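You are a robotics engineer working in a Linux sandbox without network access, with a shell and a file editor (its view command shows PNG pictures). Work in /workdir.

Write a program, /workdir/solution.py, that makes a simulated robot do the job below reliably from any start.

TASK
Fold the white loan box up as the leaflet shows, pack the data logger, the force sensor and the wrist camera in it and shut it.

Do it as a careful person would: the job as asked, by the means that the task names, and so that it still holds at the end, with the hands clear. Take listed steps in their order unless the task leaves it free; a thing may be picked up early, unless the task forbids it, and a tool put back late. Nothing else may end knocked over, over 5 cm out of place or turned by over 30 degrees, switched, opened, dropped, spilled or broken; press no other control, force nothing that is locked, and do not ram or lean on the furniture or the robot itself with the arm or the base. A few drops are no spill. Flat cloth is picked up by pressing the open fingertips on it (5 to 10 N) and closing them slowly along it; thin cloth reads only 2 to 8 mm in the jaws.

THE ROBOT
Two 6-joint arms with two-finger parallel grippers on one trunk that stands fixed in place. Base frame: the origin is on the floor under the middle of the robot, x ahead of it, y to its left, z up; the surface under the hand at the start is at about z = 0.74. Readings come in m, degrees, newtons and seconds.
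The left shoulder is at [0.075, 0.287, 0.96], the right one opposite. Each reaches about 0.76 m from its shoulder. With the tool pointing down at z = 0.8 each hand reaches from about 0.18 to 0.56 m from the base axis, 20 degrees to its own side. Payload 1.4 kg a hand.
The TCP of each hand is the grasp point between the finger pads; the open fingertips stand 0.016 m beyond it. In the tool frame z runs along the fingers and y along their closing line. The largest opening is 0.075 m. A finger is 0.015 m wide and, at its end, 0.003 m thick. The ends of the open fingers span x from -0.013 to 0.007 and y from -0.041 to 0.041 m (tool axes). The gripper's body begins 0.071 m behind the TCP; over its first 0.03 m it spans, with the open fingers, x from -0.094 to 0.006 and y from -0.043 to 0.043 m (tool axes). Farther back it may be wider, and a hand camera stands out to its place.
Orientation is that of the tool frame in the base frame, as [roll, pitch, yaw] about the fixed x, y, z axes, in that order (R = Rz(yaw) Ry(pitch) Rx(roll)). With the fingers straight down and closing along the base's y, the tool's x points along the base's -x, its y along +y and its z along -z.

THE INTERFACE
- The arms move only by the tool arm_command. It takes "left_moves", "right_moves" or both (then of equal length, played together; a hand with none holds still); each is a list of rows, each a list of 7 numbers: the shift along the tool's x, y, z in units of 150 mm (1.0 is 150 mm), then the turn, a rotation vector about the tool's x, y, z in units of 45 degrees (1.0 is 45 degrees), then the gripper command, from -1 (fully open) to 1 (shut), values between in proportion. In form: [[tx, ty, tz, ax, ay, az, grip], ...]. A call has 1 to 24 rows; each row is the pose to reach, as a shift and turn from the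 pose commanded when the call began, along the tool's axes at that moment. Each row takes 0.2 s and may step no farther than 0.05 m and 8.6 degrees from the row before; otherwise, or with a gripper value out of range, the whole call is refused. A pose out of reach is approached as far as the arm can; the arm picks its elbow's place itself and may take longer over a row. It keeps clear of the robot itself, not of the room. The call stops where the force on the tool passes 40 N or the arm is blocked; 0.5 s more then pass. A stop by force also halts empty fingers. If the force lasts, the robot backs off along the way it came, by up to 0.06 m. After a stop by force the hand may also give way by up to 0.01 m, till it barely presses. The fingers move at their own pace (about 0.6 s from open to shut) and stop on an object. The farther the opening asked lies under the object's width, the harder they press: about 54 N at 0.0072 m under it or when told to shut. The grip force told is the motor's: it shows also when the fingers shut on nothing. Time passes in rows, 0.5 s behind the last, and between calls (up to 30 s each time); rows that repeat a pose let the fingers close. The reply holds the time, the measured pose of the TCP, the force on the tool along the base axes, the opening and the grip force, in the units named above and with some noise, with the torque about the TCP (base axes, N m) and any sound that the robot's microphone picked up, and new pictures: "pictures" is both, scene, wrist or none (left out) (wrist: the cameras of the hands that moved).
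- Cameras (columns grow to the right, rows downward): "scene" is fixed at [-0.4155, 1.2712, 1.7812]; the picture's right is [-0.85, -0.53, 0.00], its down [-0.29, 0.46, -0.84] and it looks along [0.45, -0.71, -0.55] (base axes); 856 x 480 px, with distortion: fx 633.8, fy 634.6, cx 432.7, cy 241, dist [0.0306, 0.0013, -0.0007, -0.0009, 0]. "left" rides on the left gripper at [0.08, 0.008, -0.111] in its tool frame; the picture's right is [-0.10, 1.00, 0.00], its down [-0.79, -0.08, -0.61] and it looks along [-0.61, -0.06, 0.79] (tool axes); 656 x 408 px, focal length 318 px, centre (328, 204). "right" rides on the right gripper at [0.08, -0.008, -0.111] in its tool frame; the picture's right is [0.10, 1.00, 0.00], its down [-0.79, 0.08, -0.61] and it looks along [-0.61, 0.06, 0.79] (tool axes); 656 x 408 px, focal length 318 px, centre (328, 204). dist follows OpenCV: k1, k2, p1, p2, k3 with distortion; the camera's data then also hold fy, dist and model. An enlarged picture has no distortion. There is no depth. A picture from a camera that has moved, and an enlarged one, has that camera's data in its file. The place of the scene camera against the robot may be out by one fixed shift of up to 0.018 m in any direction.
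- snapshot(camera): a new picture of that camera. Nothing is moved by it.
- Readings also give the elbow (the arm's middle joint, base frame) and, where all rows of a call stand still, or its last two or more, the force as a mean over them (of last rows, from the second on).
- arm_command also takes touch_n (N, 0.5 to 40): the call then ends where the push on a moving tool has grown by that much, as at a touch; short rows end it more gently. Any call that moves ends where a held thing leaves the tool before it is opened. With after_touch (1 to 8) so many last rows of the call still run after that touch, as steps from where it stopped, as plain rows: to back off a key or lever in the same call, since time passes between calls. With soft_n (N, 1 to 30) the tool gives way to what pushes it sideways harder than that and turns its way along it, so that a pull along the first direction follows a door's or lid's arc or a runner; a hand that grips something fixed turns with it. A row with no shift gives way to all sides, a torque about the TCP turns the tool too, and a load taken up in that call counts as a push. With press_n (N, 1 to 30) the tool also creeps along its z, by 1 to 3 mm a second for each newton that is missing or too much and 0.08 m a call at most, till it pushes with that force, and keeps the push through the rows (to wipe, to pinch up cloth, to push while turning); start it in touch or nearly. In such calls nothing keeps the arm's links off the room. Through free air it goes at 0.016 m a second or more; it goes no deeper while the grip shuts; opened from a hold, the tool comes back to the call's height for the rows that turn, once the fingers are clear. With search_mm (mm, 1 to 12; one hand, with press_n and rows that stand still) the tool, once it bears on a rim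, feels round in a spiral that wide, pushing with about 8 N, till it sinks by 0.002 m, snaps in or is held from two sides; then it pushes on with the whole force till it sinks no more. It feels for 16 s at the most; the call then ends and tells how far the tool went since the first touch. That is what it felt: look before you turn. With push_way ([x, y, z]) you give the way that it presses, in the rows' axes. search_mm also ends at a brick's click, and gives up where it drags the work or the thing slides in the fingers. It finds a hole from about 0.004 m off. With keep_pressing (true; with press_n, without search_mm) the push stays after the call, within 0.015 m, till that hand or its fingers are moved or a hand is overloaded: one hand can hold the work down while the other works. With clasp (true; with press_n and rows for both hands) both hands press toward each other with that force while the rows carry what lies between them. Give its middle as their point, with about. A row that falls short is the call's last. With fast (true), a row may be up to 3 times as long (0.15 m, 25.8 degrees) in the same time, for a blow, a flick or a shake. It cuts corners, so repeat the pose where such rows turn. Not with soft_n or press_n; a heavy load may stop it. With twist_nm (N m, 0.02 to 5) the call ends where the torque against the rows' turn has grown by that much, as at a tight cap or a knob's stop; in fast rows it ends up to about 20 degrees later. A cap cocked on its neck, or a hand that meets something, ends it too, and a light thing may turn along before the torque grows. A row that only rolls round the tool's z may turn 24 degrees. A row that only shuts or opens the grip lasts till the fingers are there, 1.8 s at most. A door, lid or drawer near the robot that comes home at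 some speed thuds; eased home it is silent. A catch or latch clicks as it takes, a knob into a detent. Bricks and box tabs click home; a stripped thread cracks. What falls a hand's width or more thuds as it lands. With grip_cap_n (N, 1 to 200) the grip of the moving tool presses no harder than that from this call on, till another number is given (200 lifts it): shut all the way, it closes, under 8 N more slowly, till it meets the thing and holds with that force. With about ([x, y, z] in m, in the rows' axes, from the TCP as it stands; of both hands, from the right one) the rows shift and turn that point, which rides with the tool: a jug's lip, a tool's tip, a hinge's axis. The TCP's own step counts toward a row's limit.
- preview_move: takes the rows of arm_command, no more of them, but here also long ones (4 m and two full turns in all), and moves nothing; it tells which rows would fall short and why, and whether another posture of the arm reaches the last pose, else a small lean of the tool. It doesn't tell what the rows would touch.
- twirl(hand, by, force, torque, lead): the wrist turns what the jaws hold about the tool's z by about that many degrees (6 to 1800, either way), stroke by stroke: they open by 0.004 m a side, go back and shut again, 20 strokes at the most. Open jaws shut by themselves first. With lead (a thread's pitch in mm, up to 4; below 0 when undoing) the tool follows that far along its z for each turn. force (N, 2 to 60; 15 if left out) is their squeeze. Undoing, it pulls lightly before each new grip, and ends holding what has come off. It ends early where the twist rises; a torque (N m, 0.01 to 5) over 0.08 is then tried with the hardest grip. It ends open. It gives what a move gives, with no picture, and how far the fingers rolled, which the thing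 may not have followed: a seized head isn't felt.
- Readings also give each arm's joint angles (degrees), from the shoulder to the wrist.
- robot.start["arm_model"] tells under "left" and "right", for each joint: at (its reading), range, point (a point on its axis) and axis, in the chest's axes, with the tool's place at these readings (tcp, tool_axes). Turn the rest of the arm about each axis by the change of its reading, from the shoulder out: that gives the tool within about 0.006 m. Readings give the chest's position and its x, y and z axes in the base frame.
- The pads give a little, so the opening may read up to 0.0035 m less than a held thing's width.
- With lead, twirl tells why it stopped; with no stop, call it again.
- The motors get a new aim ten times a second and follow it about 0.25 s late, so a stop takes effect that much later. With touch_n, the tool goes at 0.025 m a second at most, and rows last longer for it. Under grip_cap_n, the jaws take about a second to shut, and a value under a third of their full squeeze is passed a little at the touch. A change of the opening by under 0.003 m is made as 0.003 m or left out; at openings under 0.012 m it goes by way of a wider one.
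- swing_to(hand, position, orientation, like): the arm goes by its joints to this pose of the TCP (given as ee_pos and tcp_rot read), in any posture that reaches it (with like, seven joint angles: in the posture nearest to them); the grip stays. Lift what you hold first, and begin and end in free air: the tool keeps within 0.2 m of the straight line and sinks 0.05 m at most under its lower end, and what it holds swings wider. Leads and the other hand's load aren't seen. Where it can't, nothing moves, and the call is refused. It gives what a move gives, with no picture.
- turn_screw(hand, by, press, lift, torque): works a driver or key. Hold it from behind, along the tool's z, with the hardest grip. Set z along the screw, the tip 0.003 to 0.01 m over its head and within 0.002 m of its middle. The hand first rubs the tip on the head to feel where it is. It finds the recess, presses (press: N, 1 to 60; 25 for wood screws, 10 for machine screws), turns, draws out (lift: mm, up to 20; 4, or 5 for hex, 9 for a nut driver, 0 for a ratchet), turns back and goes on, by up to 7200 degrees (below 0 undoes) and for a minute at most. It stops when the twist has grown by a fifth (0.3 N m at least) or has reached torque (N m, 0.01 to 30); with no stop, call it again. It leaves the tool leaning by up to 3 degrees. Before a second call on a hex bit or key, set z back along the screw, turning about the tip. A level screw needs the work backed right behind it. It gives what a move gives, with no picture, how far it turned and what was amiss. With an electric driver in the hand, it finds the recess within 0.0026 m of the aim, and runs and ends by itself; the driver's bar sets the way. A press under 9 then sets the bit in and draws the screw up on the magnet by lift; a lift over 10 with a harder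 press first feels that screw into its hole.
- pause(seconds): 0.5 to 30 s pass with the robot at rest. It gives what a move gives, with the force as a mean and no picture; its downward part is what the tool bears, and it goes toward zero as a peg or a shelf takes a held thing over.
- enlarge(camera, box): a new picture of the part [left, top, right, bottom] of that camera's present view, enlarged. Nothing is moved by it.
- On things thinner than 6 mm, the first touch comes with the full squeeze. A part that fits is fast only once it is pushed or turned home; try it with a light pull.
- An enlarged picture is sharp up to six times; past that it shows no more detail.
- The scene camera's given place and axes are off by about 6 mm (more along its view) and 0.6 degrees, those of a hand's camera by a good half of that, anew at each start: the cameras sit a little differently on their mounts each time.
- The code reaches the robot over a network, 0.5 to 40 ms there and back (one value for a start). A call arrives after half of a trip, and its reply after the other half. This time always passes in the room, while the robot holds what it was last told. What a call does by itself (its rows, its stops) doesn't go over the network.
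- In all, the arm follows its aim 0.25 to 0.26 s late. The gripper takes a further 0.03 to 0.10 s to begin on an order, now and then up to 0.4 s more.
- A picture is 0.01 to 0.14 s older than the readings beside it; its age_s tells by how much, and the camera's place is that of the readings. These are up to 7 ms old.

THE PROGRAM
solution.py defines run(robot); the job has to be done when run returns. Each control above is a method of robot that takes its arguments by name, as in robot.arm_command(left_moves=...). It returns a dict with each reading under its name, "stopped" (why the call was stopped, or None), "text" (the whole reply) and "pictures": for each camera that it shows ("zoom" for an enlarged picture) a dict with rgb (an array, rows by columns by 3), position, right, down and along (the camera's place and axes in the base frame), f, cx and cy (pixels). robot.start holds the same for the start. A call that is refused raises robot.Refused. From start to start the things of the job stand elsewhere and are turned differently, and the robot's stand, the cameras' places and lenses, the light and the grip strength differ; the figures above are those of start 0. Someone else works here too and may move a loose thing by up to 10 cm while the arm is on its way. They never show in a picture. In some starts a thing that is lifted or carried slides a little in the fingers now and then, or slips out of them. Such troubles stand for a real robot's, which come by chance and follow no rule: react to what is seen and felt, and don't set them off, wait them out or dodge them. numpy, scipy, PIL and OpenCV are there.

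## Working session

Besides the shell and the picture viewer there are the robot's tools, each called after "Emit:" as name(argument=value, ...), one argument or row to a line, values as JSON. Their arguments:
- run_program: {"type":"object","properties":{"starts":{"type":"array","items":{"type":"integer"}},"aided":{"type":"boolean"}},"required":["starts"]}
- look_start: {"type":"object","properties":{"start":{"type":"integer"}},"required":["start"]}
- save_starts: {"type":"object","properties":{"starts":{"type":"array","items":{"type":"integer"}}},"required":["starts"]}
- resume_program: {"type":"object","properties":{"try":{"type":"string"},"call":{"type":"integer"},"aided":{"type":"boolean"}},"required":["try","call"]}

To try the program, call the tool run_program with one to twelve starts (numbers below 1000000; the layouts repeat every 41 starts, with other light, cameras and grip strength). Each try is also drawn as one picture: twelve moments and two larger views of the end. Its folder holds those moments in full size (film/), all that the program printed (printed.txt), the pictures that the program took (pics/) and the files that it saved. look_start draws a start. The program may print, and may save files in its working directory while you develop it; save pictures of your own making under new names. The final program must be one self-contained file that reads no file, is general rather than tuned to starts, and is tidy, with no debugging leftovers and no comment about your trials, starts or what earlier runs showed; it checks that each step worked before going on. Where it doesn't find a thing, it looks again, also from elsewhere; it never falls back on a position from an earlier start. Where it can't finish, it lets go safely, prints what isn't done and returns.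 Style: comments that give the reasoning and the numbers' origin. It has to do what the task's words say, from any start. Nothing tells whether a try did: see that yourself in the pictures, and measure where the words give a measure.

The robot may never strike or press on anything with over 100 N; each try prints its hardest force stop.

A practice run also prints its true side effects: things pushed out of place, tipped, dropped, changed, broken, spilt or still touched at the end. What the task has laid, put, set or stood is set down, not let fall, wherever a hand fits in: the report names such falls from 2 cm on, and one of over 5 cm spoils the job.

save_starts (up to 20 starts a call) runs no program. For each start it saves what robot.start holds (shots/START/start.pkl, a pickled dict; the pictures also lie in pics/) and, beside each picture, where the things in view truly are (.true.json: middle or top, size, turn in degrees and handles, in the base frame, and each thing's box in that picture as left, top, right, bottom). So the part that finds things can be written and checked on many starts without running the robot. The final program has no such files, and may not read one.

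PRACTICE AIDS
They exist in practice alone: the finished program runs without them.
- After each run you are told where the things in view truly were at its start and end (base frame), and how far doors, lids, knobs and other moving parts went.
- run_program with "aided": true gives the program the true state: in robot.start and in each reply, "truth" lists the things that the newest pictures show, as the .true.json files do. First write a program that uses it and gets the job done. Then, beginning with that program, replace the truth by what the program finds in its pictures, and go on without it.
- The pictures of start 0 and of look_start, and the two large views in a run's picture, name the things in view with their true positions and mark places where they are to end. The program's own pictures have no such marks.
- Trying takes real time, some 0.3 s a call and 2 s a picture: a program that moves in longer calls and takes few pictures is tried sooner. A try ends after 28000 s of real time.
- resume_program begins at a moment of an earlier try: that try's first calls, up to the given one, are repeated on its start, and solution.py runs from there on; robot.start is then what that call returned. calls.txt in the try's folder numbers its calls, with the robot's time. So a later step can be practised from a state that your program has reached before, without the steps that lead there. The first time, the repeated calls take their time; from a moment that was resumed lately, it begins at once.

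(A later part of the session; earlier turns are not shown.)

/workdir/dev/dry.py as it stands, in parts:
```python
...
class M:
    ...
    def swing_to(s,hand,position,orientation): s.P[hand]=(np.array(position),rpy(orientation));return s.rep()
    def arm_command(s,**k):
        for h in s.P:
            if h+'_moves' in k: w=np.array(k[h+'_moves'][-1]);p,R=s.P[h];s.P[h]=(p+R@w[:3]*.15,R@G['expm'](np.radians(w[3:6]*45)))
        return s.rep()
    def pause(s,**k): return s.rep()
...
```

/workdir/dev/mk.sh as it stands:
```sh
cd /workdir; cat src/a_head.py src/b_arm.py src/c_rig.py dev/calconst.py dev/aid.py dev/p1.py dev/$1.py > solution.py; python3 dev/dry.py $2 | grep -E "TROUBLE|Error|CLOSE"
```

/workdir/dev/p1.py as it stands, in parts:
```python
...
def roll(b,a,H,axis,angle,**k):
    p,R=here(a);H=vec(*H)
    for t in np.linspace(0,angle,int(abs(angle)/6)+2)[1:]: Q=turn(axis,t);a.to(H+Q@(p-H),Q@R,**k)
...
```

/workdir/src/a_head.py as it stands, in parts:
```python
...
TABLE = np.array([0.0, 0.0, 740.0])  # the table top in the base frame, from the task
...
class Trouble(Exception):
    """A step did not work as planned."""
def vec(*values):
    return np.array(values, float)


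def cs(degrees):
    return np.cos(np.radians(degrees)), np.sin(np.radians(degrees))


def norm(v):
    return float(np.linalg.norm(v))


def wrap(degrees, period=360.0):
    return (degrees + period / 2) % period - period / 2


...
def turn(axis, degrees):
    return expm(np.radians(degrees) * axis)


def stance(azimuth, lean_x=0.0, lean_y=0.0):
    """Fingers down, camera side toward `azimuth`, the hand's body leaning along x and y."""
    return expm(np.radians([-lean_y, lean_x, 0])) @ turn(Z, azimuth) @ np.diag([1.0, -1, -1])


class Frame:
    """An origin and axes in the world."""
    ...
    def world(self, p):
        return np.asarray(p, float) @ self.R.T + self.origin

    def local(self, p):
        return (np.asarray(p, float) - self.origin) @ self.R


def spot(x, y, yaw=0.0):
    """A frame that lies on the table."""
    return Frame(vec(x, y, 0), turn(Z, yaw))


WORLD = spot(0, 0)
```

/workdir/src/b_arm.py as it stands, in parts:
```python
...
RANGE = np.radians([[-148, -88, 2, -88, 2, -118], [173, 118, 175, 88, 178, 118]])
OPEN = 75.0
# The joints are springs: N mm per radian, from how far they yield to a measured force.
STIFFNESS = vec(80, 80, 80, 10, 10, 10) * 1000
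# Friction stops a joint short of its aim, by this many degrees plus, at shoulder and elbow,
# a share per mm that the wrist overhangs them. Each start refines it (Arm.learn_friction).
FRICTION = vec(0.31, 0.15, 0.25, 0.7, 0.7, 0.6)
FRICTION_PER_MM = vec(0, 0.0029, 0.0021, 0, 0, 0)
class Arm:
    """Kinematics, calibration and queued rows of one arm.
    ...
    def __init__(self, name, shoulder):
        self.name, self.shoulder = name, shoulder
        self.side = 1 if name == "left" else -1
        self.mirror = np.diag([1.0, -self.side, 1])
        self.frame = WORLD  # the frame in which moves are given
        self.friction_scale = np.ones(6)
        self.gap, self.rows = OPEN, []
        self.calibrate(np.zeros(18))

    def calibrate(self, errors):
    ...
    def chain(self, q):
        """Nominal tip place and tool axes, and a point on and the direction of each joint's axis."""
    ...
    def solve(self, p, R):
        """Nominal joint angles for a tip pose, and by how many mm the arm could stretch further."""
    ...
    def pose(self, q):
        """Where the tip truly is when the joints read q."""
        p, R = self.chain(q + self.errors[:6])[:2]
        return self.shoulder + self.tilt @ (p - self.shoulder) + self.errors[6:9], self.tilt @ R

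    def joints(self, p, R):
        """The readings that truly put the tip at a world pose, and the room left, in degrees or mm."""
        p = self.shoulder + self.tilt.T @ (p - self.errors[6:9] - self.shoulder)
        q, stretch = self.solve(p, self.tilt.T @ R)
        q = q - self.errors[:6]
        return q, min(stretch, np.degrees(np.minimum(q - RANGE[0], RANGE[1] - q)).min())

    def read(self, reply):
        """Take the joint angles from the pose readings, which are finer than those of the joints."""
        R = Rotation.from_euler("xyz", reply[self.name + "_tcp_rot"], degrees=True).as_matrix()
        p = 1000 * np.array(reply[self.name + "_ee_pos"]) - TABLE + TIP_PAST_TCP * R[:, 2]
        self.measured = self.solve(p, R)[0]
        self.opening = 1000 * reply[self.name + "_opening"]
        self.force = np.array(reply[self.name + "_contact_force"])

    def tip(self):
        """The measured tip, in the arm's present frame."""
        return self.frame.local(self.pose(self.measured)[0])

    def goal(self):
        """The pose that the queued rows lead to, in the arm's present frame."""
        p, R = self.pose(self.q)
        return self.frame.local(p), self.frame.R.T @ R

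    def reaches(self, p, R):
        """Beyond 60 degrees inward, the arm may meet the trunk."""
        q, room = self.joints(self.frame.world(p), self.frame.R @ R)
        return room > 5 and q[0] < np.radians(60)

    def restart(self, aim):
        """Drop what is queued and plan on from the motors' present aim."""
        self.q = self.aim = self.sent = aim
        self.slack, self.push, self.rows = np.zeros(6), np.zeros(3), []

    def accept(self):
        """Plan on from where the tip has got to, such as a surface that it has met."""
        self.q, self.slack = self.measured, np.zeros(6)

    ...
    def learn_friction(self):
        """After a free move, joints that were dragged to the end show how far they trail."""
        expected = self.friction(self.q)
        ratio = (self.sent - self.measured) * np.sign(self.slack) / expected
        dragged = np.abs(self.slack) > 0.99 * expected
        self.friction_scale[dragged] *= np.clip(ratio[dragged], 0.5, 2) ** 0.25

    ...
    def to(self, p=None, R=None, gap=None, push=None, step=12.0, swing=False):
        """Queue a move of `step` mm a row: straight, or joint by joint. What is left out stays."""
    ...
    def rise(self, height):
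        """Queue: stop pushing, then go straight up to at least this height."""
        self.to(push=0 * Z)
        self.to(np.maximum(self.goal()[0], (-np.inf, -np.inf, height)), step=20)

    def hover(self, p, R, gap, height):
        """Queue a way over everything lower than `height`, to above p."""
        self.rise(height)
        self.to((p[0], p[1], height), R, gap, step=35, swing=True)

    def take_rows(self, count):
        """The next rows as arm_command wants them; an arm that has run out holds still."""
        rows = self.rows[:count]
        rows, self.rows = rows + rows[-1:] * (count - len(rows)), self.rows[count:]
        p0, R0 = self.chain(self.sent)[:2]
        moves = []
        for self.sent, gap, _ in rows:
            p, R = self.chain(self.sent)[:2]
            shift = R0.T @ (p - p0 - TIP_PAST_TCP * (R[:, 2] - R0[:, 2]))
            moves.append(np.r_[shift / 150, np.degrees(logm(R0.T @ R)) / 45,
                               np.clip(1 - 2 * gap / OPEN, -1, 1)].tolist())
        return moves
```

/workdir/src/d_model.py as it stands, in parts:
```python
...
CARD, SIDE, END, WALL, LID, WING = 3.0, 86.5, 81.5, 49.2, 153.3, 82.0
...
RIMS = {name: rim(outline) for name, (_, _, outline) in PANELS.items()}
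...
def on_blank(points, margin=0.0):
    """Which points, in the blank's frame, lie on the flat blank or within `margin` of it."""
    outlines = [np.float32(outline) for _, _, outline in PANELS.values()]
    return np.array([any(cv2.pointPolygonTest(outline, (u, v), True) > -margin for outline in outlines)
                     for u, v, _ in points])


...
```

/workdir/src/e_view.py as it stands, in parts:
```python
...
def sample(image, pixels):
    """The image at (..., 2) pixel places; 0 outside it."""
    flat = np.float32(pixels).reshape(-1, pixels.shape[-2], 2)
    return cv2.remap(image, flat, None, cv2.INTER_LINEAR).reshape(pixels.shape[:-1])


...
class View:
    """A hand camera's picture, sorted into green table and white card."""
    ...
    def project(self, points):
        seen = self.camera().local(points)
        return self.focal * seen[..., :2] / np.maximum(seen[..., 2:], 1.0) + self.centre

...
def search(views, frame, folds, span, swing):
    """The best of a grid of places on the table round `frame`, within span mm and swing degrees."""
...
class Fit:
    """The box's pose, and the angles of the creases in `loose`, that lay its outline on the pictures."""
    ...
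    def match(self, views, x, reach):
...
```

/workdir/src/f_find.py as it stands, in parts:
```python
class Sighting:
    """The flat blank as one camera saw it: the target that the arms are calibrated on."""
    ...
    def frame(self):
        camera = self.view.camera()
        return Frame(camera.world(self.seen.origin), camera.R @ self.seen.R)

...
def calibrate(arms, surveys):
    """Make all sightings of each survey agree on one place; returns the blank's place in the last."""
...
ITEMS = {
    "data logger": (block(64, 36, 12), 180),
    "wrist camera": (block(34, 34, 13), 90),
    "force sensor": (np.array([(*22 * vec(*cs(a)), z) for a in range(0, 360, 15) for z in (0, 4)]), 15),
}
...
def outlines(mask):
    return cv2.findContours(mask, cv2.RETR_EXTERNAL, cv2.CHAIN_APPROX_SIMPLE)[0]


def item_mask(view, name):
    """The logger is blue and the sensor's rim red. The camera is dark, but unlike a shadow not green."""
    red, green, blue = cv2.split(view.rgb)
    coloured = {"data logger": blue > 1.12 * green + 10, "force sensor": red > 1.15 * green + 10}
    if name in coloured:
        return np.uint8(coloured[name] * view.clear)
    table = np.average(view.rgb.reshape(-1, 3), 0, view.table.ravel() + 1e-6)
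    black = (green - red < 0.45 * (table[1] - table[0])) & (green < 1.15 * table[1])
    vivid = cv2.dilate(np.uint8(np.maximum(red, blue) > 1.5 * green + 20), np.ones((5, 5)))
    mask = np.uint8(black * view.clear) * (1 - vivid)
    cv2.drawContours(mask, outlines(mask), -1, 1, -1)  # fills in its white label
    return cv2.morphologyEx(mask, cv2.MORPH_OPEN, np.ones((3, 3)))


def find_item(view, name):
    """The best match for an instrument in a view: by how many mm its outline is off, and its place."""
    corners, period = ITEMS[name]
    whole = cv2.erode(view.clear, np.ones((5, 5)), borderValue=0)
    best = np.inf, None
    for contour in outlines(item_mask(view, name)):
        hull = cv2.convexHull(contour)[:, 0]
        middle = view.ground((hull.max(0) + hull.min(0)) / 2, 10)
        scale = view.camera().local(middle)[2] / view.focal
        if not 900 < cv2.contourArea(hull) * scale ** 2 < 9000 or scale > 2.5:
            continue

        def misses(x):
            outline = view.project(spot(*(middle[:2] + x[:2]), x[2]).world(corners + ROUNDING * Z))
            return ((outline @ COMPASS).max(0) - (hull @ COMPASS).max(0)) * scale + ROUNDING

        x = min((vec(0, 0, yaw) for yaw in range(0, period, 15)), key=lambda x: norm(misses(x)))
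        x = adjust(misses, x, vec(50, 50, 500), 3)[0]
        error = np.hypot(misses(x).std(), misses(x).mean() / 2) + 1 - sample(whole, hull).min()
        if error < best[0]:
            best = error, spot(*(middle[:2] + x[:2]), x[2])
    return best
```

```bash
cd /workdir && python3 - <<'E'
s=open('src/b_arm.py').read()
a=s.index("    def reaches(");b=s.index("    def restart(")
s=s[:a]+'''    def reaches(self, p, R, inward=60):
        """Whether a pose leaves the joints room, and keeps the arm off the trunk and the hand off its shelf."""
        hand = Frame(self.frame.world(p), self.frame.R @ R)
        q, room = self.joints(hand.origin, hand.R)
        x, _, z = hand.world(HAND_CORNERS).T
        return room > 5 and q[0] < np.radians(inward) and np.all(np.maximum(x, z) > SHELF + 15)

    def leaning(self, p, R):
        """R, leant toward the shoulder as far as it takes to reach p."""
        axis = np.cross(Z, self.frame.local(self.shoulder) - p)
        stances = [turn(axis / norm(axis), lean) @ R for lean in range(0, 61, 3)]
        return next((leant for leant in stances if self.reaches(p, leant, 70)), R)

'''+s[b:]
s=s.replace('''OPEN = 75.0
''','''OPEN = 75.0
# The camera's and the open gripper's outer corners, from the tip. The trunk's shelf fills x and z below SHELF.
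HAND_CORNERS = np.array([(x, side * y, z) for x, y, z in ((102, 20, -138), (6, 63, -90), (-94, 63, -90))
                         for side in (-1, 1)])
SHELF = 153.0
''')
open('src/b_arm.py','w').write(s)

s=open('src/f_find.py').read()
a=s.index("def item_mask(");b=s.index("def find_item")
s=s[:a]+'''def blobs(view, name):
    """The logger is blue and the sensor's rim red. The camera is dark, but unlike a shadow not green."""
    red, green, blue = cv2.split(view.rgb)
    coloured = {"data logger": blue > 1.12 * green + 10, "force sensor": red > 1.15 * green + 10}
    if name in coloured:
        return outlines(np.uint8(coloured[name] * view.clear))
    table, found = np.average(view.rgb.reshape(-1, 3), 0, view.table.ravel() + 1e-6), []
    vivid = cv2.dilate(np.uint8(np.maximum(red, blue) > 1.5 * green + 20), np.ones((5, 5)))
    grey = np.uint8((green - red < 0.45 * (table[1] - table[0])) * view.clear) * (1 - vivid)
    for shade in (1.15, 0.65):  # glare can make it as light as the table, but so is shaded card around it
        mask = grey * (green < shade * table[1])
        cv2.drawContours(mask, outlines(mask), -1, 1, -1)  # fills in its white label
        found += outlines(cv2.morphologyEx(mask, cv2.MORPH_OPEN, np.ones((3, 3))))
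    return found


'''+s[b:]
s=s.replace("outlines(item_mask(view, name))","blobs(view, name)")
open('src/f_find.py','w').write(s)
E
cat > src/c_rig.py <<'E'


class Rig:
    """Both arms, and the calls that move them."""

    def __init__(self, robot):
        self.robot, self.clicks = robot, 0
        self.left, self.right = self.arms = [Arm(name, self.shoulder(name)) for name in ("left", "right")]
        self.note(robot.start)

    def shoulder(self, name):
        points = self.robot.start["arm_model"][name]["point"]
        return 1000 * (vec(*points[0][:2], points[1][2]) + self.robot.start["chest position"]) - TABLE

    def note(self, reply):
        for arm in self.arms:
            arm.read(reply)
        self.reply = reply
        self.clicks += str(reply.get("heard")).count("click")

    def other(self, arm):
        return self.right if arm is self.left else self.left

    def regain(self, arm):
        """Make the motors' aim known, by naming one a little above the present pose."""
        position = np.array(self.reply[arm.name + "_ee_pos"]) + 0.008 * Z
        orientation = list(self.reply[arm.name + "_tcp_rot"])
        p, R = arm.chain(arm.measured)[:2]
        try:
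            self.note(self.robot.swing_to(hand=arm.name, position=position.tolist(), orientation=orientation))
            arm.lost = bool(self.reply["stopped"])
        except self.robot.Refused:
            arm.lost = True
        arm.restart(arm.measured if arm.lost else arm.solve(p + 8 * Z, R)[0])

    def play(self, **options):
        """Run what both arms have queued, side by side."""
        while any(arm.rows for arm in self.arms):
            moving = [arm for arm in self.arms if arm.rows]
            count = min(24, max(len(arm.rows) for arm in moving))
            moves = {arm.name + "_moves": arm.take_rows(count) for arm in moving}
            try:
                self.note(self.robot.arm_command(**moves, **options))
                amiss = self.reply["stopped"] or "out of reach" in self.reply["text"] and "a move fell short"
            except self.robot.Refused as refusal:
                amiss = f"a move was refused ({refusal})"
            if amiss:
                for arm in moving:
                    arm.lost = True
                raise Trouble(amiss)

    def wait(self, seconds):
        self.play()
        self.note(self.robot.pause(seconds=seconds))

    def press(self, arm, p, R, force):
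        """Queue holding something down with the shut fingertips; they land at 20 mm a second."""
        p = vec(*p)
        R = arm.leaning(p + 50 * Z, R)
        arm.hover(p, R, 0, max(p[2] + 30, 65))
        arm.to(p + 12 * Z, step=20)
        arm.to(p - Z, step=4)
        arm.to(push=-force * Z)

    def grip(self, arm, what, p=None, width=(0.8, 4.5), **options):
        """Shut the jaws, on the way to p, and check what they hold. One layer of card reads 2 mm."""
        self.play()
        arm.to(p, gap=0)
        self.play(**options)
        opening = np.inf
        while arm.opening < opening - 0.5:  # the gripper can start late
            opening = arm.opening
            self.wait(0.5)
        arm.accept()
        if not width[0] < arm.opening < width[1]:
            raise Trouble(f"the {what} is not in the jaws, which read {arm.opening:.1f} mm")

    def release(self, arm, gap, height):
        """Stop pushing first: a loaded tip that is let go snaps onto the table. The way up is left queued."""
        if norm(arm.push):
            arm.to(push=0 * Z)
        self.play()
        arm.to(gap=gap)
        self.play(grip_cap_n=200)
        arm.rise(height)

    def brace(self, arm):
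        """Queue the holding hand to push against what `arm` does to the work; the table's friction helps."""
        holder = self.other(arm)
        holder.to(push=holder.frame.R.T @ vec(*-0.7 * arm.push[:2], holder.push[2]))

    def insist(self, arm, way, limit):
        """Push harder along `way`, up to `limit`, till the tip lags its plan by under 4 mm."""
        for _ in range(3):
            self.play()
            lag, push = (arm.goal()[0] - arm.tip()) @ way, arm.frame.R.T @ arm.push
            if lag < 4 or push @ way > limit - 0.1:
                break
            p, _, points, axes = arm.chain(arm.q)
            give = np.sum((np.cross(axes, p - points) @ arm.frame.R @ way) ** 2 / STIFFNESS)
            arm.to(push=push + way * min(lag / give, limit - push @ way))
            self.brace(arm)
        self.play()
E
python3 - <<'E'
s=open('/workdir/src/b_arm.py').read()
s=s.replace("        self.gap, self.rows = OPEN, []\n","        self.gap, self.rows = OPEN, []\n        self.lost = True  # the motors' aim is unknown at first, and after a stop\n")
s=s.replace('''    def take_rows(''','''    def roll(self, hinge, axis, angle, push=None):
        """Queue a turn of the whole hand about an axis through `hinge`."""
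        p, R = self.goal()
        for part in np.linspace(0, angle, int(abs(angle) / 6) + 2)[1:]:
            self.to(hinge + turn(axis, part) @ (p - hinge), turn(axis, part) @ R, push=push)

    def take_rows(''')
open('/workdir/src/b_arm.py','w').write(s)
E
cat > src/g_bench.py <<'E'


# ---------------------------------------------------------------- knowing the bench

# Poses to calibrate in: turn of the camera toward the arm's own side, lean ahead, lean outward, height.
# The high ones pass over anything on the table, the low ones are like those used in folding.
HIGH_VIEWS = [(45, -10, 10, 200), (90, -8, 0, 190), (70, 8, -15, 150), (20, -20, -10, 200), (0, 0, 0, 180),
              (-30, -10, 25, 190)]
LOW_VIEWS = [(45, 0, 0, 150), (120, 0, 0, 90), (90, -35, 15, 100), (90, 0, 30, 80), (80, 25, 15, 90),
             (0, 15, 0, 90), (-50, 0, 10, 100), (0, -10, 45, 90)]
# From these the right camera sees all that the right hand can reach: x, y, azimuth and lean ahead.
LOOKOUTS = [(280, -300, 180, 0), (420, -200, 180, -10), (330, -150, 270, 0), (300, -150, 120, 0),
            (400, -60, 200, -10), (430, -330, 190, -10), (300, -30, 230, 0)]


class Bench(Rig):
    """What the robot knows of the table and the things on it, and how it finds that out."""

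    def __init__(self, robot):
        super().__init__(robot)
        self.views = [View(arm, robot.start["pictures"][arm.name]) for arm in self.arms]
        self.box, self.folds, self.items, self.surveys = None, {}, {}, []
        self.near_edge = self.right_edge = self.leaflet = None

    def view(self, arm):
        self.wait(0.5)  # till the arm stands quite still
        return View(arm, self.robot.snapshot(camera=arm.name)["pictures"][arm.name])

    def work_in(self, frame):
        self.left.frame = self.right.frame = frame

    def rest(self, *arms, apart=250):
        """Queue the way to where a hand is clear of the work and its camera looks at it."""
        for arm in arms:
            frame, arm.frame = arm.frame, WORLD
            arm.rise(80)
            arm.to((310, 50 + arm.side * apart, 180), stance(180 - 45 * arm.side), OPEN, step=35, swing=True)
            arm.frame = frame

    def find_blank(self):
        """Search all round for the flat blank, from further along the table if need be, and calibrate on it."""
        view = self.views[0]
        for apart in (250, 400, 100):
            sighting = Sighting(view, search([view], spot(420, 160), {}, 260, 180)[1])
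            if sighting.good and self.box is None:
                self.box = spot(*sighting.frame().origin[:2], sighting.frame().yaw)
                return self.survey(HIGH_VIEWS)
            self.box = None
            self.rest(self.right)
            self.rest(self.left, apart=apart)
            view = self.view(self.left)
        raise Trouble("the flat box is not seen")

    def survey(self, poses):
        """Calibrate both arms by looking at the flat blank from many sides."""
        views = []
        self.work_in(WORLD)
        for arm in self.arms:
            self.rest(self.other(arm), apart=380)
            self.play()
            target = self.box.world((0, 50, 0)) + 50 * arm.side * Y
            for azimuth, ahead, outward, height in poses:
                R = stance(180 - arm.side * azimuth, ahead, arm.side * outward)
                sight = R @ (-80, 0, 127)  # from the camera past the fingertips
                p = target - sight * height / -sight[2]
                p = vec(np.clip(p[0], 280, 390), arm.side * np.clip(arm.side * p[1], 20, 450), height)
                if arm.reaches(p, R):
                    arm.to(p, R, OPEN, step=35, swing=True)
                    views.append(self.view(arm))
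                    arm.learn_friction()
        self.views += views
        self.calibrate_on(views)

    def calibrate_on(self, views):
        """The second round starts from the first one's result, and so lays each outline more surely."""
        for span in (80, 0):
            sightings = [Sighting(view, search([view], self.box, {}, span, span / 8)[1]) for view in views]
            sightings = [sighting for sighting in sightings if sighting.good]
            if min(sum(sighting.view.arm is arm for sighting in sightings) for arm in self.arms) < 2:
                raise Trouble("the blank is not seen well enough to calibrate on")
            self.box = calibrate(self.arms, self.surveys + [sightings])
        self.surveys.append(sightings)

    def map_table(self):
        """Find the table's near and right edges, and the nearest thing that stands behind the work."""
        self.views += [self.look_out(*lookout) for lookout in LOOKOUTS[:3]]
        xs, ys = np.arange(150, 700, 5), np.arange(-560, 350, 5)
        grid = np.array([[(x, y, 0) for y in ys] for x in xs])
        green = np.max([sample(view.table, view.project(grid)) for view in self.views], 0) > 0.6
        self.near_edge = xs[np.argmax(green[:, ys > -300].mean(1) > 0.3)]
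        self.right_edge = ys[np.argmax(green[(xs > self.near_edge) & (xs < 560)].mean(0) > 0.7)]
        free = green | on_blank(self.box.local(grid.reshape(-1, 3)), 10).reshape(green.shape)
        behind = np.uint8(~free[xs > 440][:, ys > -60])
        taken = cv2.morphologyEx(behind, cv2.MORPH_OPEN, np.ones((11, 11)), borderValue=0)  # not the instruments
        self.leaflet = xs[xs > 440][taken.any(1)].min(initial=xs[-1])

    def look_out(self, x, y, azimuth, lean):
        self.right.frame = WORLD
        self.right.rise(80)
        self.right.to((x, y, 190), stance(azimuth, lean), OPEN, step=35, swing=True)
        return self.view(self.right)

    def spy(self, name, views):
        """Whether these views show the instrument on the table; notes its place if so."""
        matches = [(error, place) for error, place in (find_item(view, name) for view in views)
                   if error < 4 and np.all(place.origin[:2] > (self.near_edge, self.right_edge))
                   and np.all(place.origin[:2] < (850, 400))]
        if matches:
            self.items[name] = min(matches, key=lambda match: match[0])[1]
        return bool(matches)

    def look_for(self, name):
        if not any(self.spy(name, [self.look_out(*lookout)]) for lookout in LOOKOUTS):
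            raise Trouble(f"the {name} is not seen")

    def locate(self):
        """Take both hands off the work and measure the box anew; moves are then given in its frame."""
        for apart in (250, 350):
            self.rest(*self.arms, apart=apart)
            views = [self.view(arm) for arm in self.arms]
            for span, swing in ((24, 8), (130, 42)):
                guess = search(views, self.box, self.folds, span, swing)[1]
                fit = Fit(views, guess, self.folds, loose=list(self.folds))
                if fit.hits > 50 and fit.agreement > 0.88:
                    self.box = spot(*fit.frame.origin[:2], fit.frame.yaw)
                    self.work_in(self.box)
                    return fit.folds
        raise Trouble("the box is not seen in the shape that it should have")

    def slide_box(self, x, y, within=20):
        """Locate the box and, while it is out of place, drag it with a fingertip of each hand."""
        for drags in range(9):
            folds = self.locate()
            off = self.box.origin - (x, y, 0)
            if abs(off[0]) < within + drags and abs(off[1]) < 25 and abs(self.box.yaw) < 7:
                return folds
            # The blank sweeps the least room when it turns about v = 40.
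            swing, pivot = np.clip(-self.box.yaw, -45, 45), 40 * Y
            start, end = self.box.world(pivot), vec(x, y, 0) + pivot
            way = []
            for t in np.linspace(0, 1, int(max(norm(end - start) / 8, abs(swing) / 3)) + 2):
                R = turn(Z, self.box.yaw + t * swing)
                way.append(Frame(start + t * (end - start) - R @ pivot, R))
            across = 110 * way[len(way) // 2].R.T @ Y
            places = (150 * Y, -115 * Y) if abs(swing) < 45 else (pivot + across, pivot - across)
            holds = dict(zip(self.arms, places))
            if self.box.world(places[1])[1] > 130:  # too far over for the right hand
                holds = {self.left: 50 * Y}
            self.drag({arm: [frame.world(place + CARD * Z) for frame in way] for arm, place in holds.items()},
                      lambda arm: stance(180 - 40 * arm.side, 0, 15 * arm.side), 8)
        raise Trouble("the box does not slide into place")

    def drag(self, ways, stance_of, force):
        """Press on something and draw it along; the pads grip about four times as well as the table."""
        self.work_in(WORLD)
        for arm, way in ways.items():
            farthest = max(way, key=lambda p: norm(p - arm.shoulder))
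            self.press(arm, way[0], arm.leaning(farthest + 50 * Z, stance_of(arm)), force)
        self.play()
        for arm, way in ways.items():
            arm.accept()
            offset, run = arm.tip() - way[0], way[-1] - way[0]
            for p in way:
                arm.to(p + offset, push=force * (0.2 * run / max(norm(run), 20) - Z))
        self.play()
        for arm in ways:  # the soft arms lag behind: make that up, then leave straight upward
            arm.to(arm.goal()[0] + 0.7 * (arm.goal()[0] - arm.tip()) * (1, 1, 0), step=5)
        self.play()
        for arm in ways:
            arm.accept()
            arm.to(push=-force * Z)
            arm.rise(60)
        self.play()
E
cat > src/h_items.py <<'E'


# ---------------------------------------------------------------- moving the instruments

# Places in the box. They leave 15 mm along the walls for wings and flap, and room for a finger in between.
BERTHS = {"data logger": (-32, 30), "wrist camera": (-42, -29), "force sensor": (39, -6)}
GRIP_HEIGHT = 6.0


class Packer(Bench):
    """Picks the instruments up and puts them down, always with the right hand."""

    def obstacles(self, name):
        """Points on the other instruments and on the box's walls, which a finger must not come down on."""
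        points = [place.world(ITEMS[other][0] * scale) for other, place in self.items.items() if other != name
                  for scale in (1, (1, 0, 1), (0, 1, 1))]
        if self.folds:
            points.append(self.box.world(RIMS["base"][0]))
        return np.vstack(points)[:, :2]

    def grasp(self, name, most_lean):
        """The best stance to take an instrument in: square to its faces, upright, and clear of its neighbours."""
        place, period, arm = self.items[name], ITEMS[name][1], self.right
        p, obstacles, options = place.origin + GRIP_HEIGHT * Z, self.obstacles(name), []
        easiest = np.degrees(np.arctan2(*(arm.shoulder - p)[1::-1])) % 360
        for azimuth in easiest + np.arange(-105, 106, 3):
            skew = abs(wrap(azimuth - place.yaw, period)) if period > 15 else 0
            fingers = p[:2] + np.outer((-38, 38), cs(azimuth + 90))
            crowding = max(18 - np.linalg.norm(obstacles - fingers[:, None], axis=2).min(), 0)
            options += [(skew + 0.6 * abs(lean) + 4 * crowding + abs(azimuth - easiest) / 15, azimuth, lean)
                        for lean in range(-most_lean, most_lean + 1, 5) if skew < 20]
        for _, azimuth, lean in sorted(options):
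            R = stance(azimuth) @ turn(Y, lean)  # leant about the closing line, both tips are equally low
            if arm.reaches(p, R, 68) and arm.reaches(p + 50 * Z, R, 68):
                return R
        return None

    def approach(self, name, most_lean):
        """Hover over an instrument till a look from there confirms its place: it may have been moved."""
        arm = self.right
        for _ in range(8):
            arm.frame, place = WORLD, self.items[name]
            R = self.grasp(name, most_lean)
            inward = (arm.shoulder - place.origin) * (1, 1, 0)
            beyond, inward = norm(inward) - 500, inward / norm(inward)
            azimuth = np.degrees(np.arctan2(inward[1], inward[0])) % 360
            if R is None:
                arm.hover(place.origin + max(beyond, 80) * inward, stance(azimuth, *15 * inward[:2]), OPEN, 100)
            else:
                arm.rise(80)
                arm.to(place.origin + 56 * Z, R, OPEN, step=35, swing=True)
            if not self.spy(name, [self.view(arm)]):
                self.look_for(name)
            elif norm(self.items[name].origin - place.origin) < 15:
                if R is not None and self.grasp(name, most_lean) is not None:
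                    return self.grasp(name, most_lean)
                # Too far off to grip. With its camera to the side the hand can lean further, and draw it nearer.
                top = self.items[name].origin + 20 * Z + 6 * inward
                way = [top + s * inward for s in np.arange(0, np.clip(beyond, 40, 100), 8)]
                self.drag({arm: way}, lambda _: stance(azimuth + 80), 5)
                self.items[name] = spot(*way[-1][:2], self.items[name].yaw)
        raise Trouble(f"the {name} cannot be got at")

    def take(self, name, most_lean):
        """Grip an instrument with 25 N. Returns the stance that holds it level with the camera at azimuth 180."""
        arm, R = self.right, self.approach(name, most_lean)
        p = self.items[name].origin + GRIP_HEIGHT * Z
        arm.to(p + 30 * Z, R, swing=True)
        self.play()
        arm.to(p, step=5)
        self.play()
        if arm.tip()[2] > GRIP_HEIGHT + 8:
            raise Trouble(f"a finger has landed on something beside the {name}")
        self.grip(arm, name, width=(34, 58), grip_cap_n=25)
        return turn(Z, 90 - np.degrees(np.arctan2(R[1, 1], R[0, 1]))) @ R

    def put(self, name, p, R, height):
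        """Carry what is held no higher than need be, and open only when it stands."""
        arm = self.right
        arm.rise(45)
        if height > 45:  # it may have lain too far out to be lifted straight up
            arm.to(arm.frame.local((380, -250, height)), R, step=25, swing=True)
        arm.to((p[0], p[1], height), R, step=25, swing=True)
        self.play()
        if arm.opening < 30:
            raise Trouble(f"the {name} has slipped out")
        arm.to(p + 20 * Z)
        arm.to(p + (GRIP_HEIGHT - 1) * Z, push=-Z, step=5)
        self.play()
        self.items[name] = spot(*arm.frame.world(p)[:2], Frame(p, arm.frame.R @ R).yaw)
        self.release(arm, arm.opening + 12, 80)
        self.play()

    def clear_room(self):
        """The front wall and the hand that folds it need the table up to y = -220: set the instruments aside."""
        for name in ITEMS:
            if name not in self.items and not self.spy(name, self.views):
                self.look_for(name)
        arm, y = self.right, max(-320, self.right_edge + 55)
        for name in sorted(ITEMS, key=lambda name: norm(self.items[name].origin - arm.shoulder)):
            if self.items[name].origin[1] < max(y + 15, -275) and self.items[name].origin[0] < 560:
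                continue
            R = self.take(name, 30)
            others = [place.origin for other, place in self.items.items() if other != name]
            places = [vec(x, row, 0) for x in range(self.near_edge + 55, 551, 10) for row in (y, y - 80)
                      if row >= self.right_edge + 55 and arm.reaches((x, row, 0), R) and arm.reaches((x, row, 45), R)]
            self.put(name, min(places, default=self.items[name].origin,
                               key=lambda p: abs(p[0] - 290) - p[1] - 20 * min(95, *(norm(p - o) for o in others))),
                     R, 45)

    def packed(self):
        """The instruments that a look from above shows inside the box, clear of where wings and flap go."""
        self.right.frame = self.box
        self.right.hover((-30, 0), stance(180), OPEN, 100)
        view = self.view(self.right)
        return [name for name in ITEMS if self.spy(name, [view]) and np.all(
            np.abs(self.box.local(self.items[name].world(ITEMS[name][0]))[:, :2] - (0, 6)) < (75, 68))]

    def pack(self):
        if any(norm(place.origin - self.box.origin) < 120 for place in self.items.values()):
            self.inside = self.packed()
        for name, berth in BERTHS.items():
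            if name not in self.inside:
                R = self.take(name, 15)
                self.right.frame = self.box
                self.put(name, vec(*berth, CARD), R, 72)
        self.inside = self.packed()
        if len(self.inside) < len(ITEMS):
            raise Trouble(f"only these are seen in their places: {self.inside}")
E
sed -i 's/self.near_edge = self.right_edge = self.leaflet = None/self.near_edge = self.right_edge = self.leaflet = None\n        self.inside = []/' src/g_bench.py
```

```text
(no output)
```

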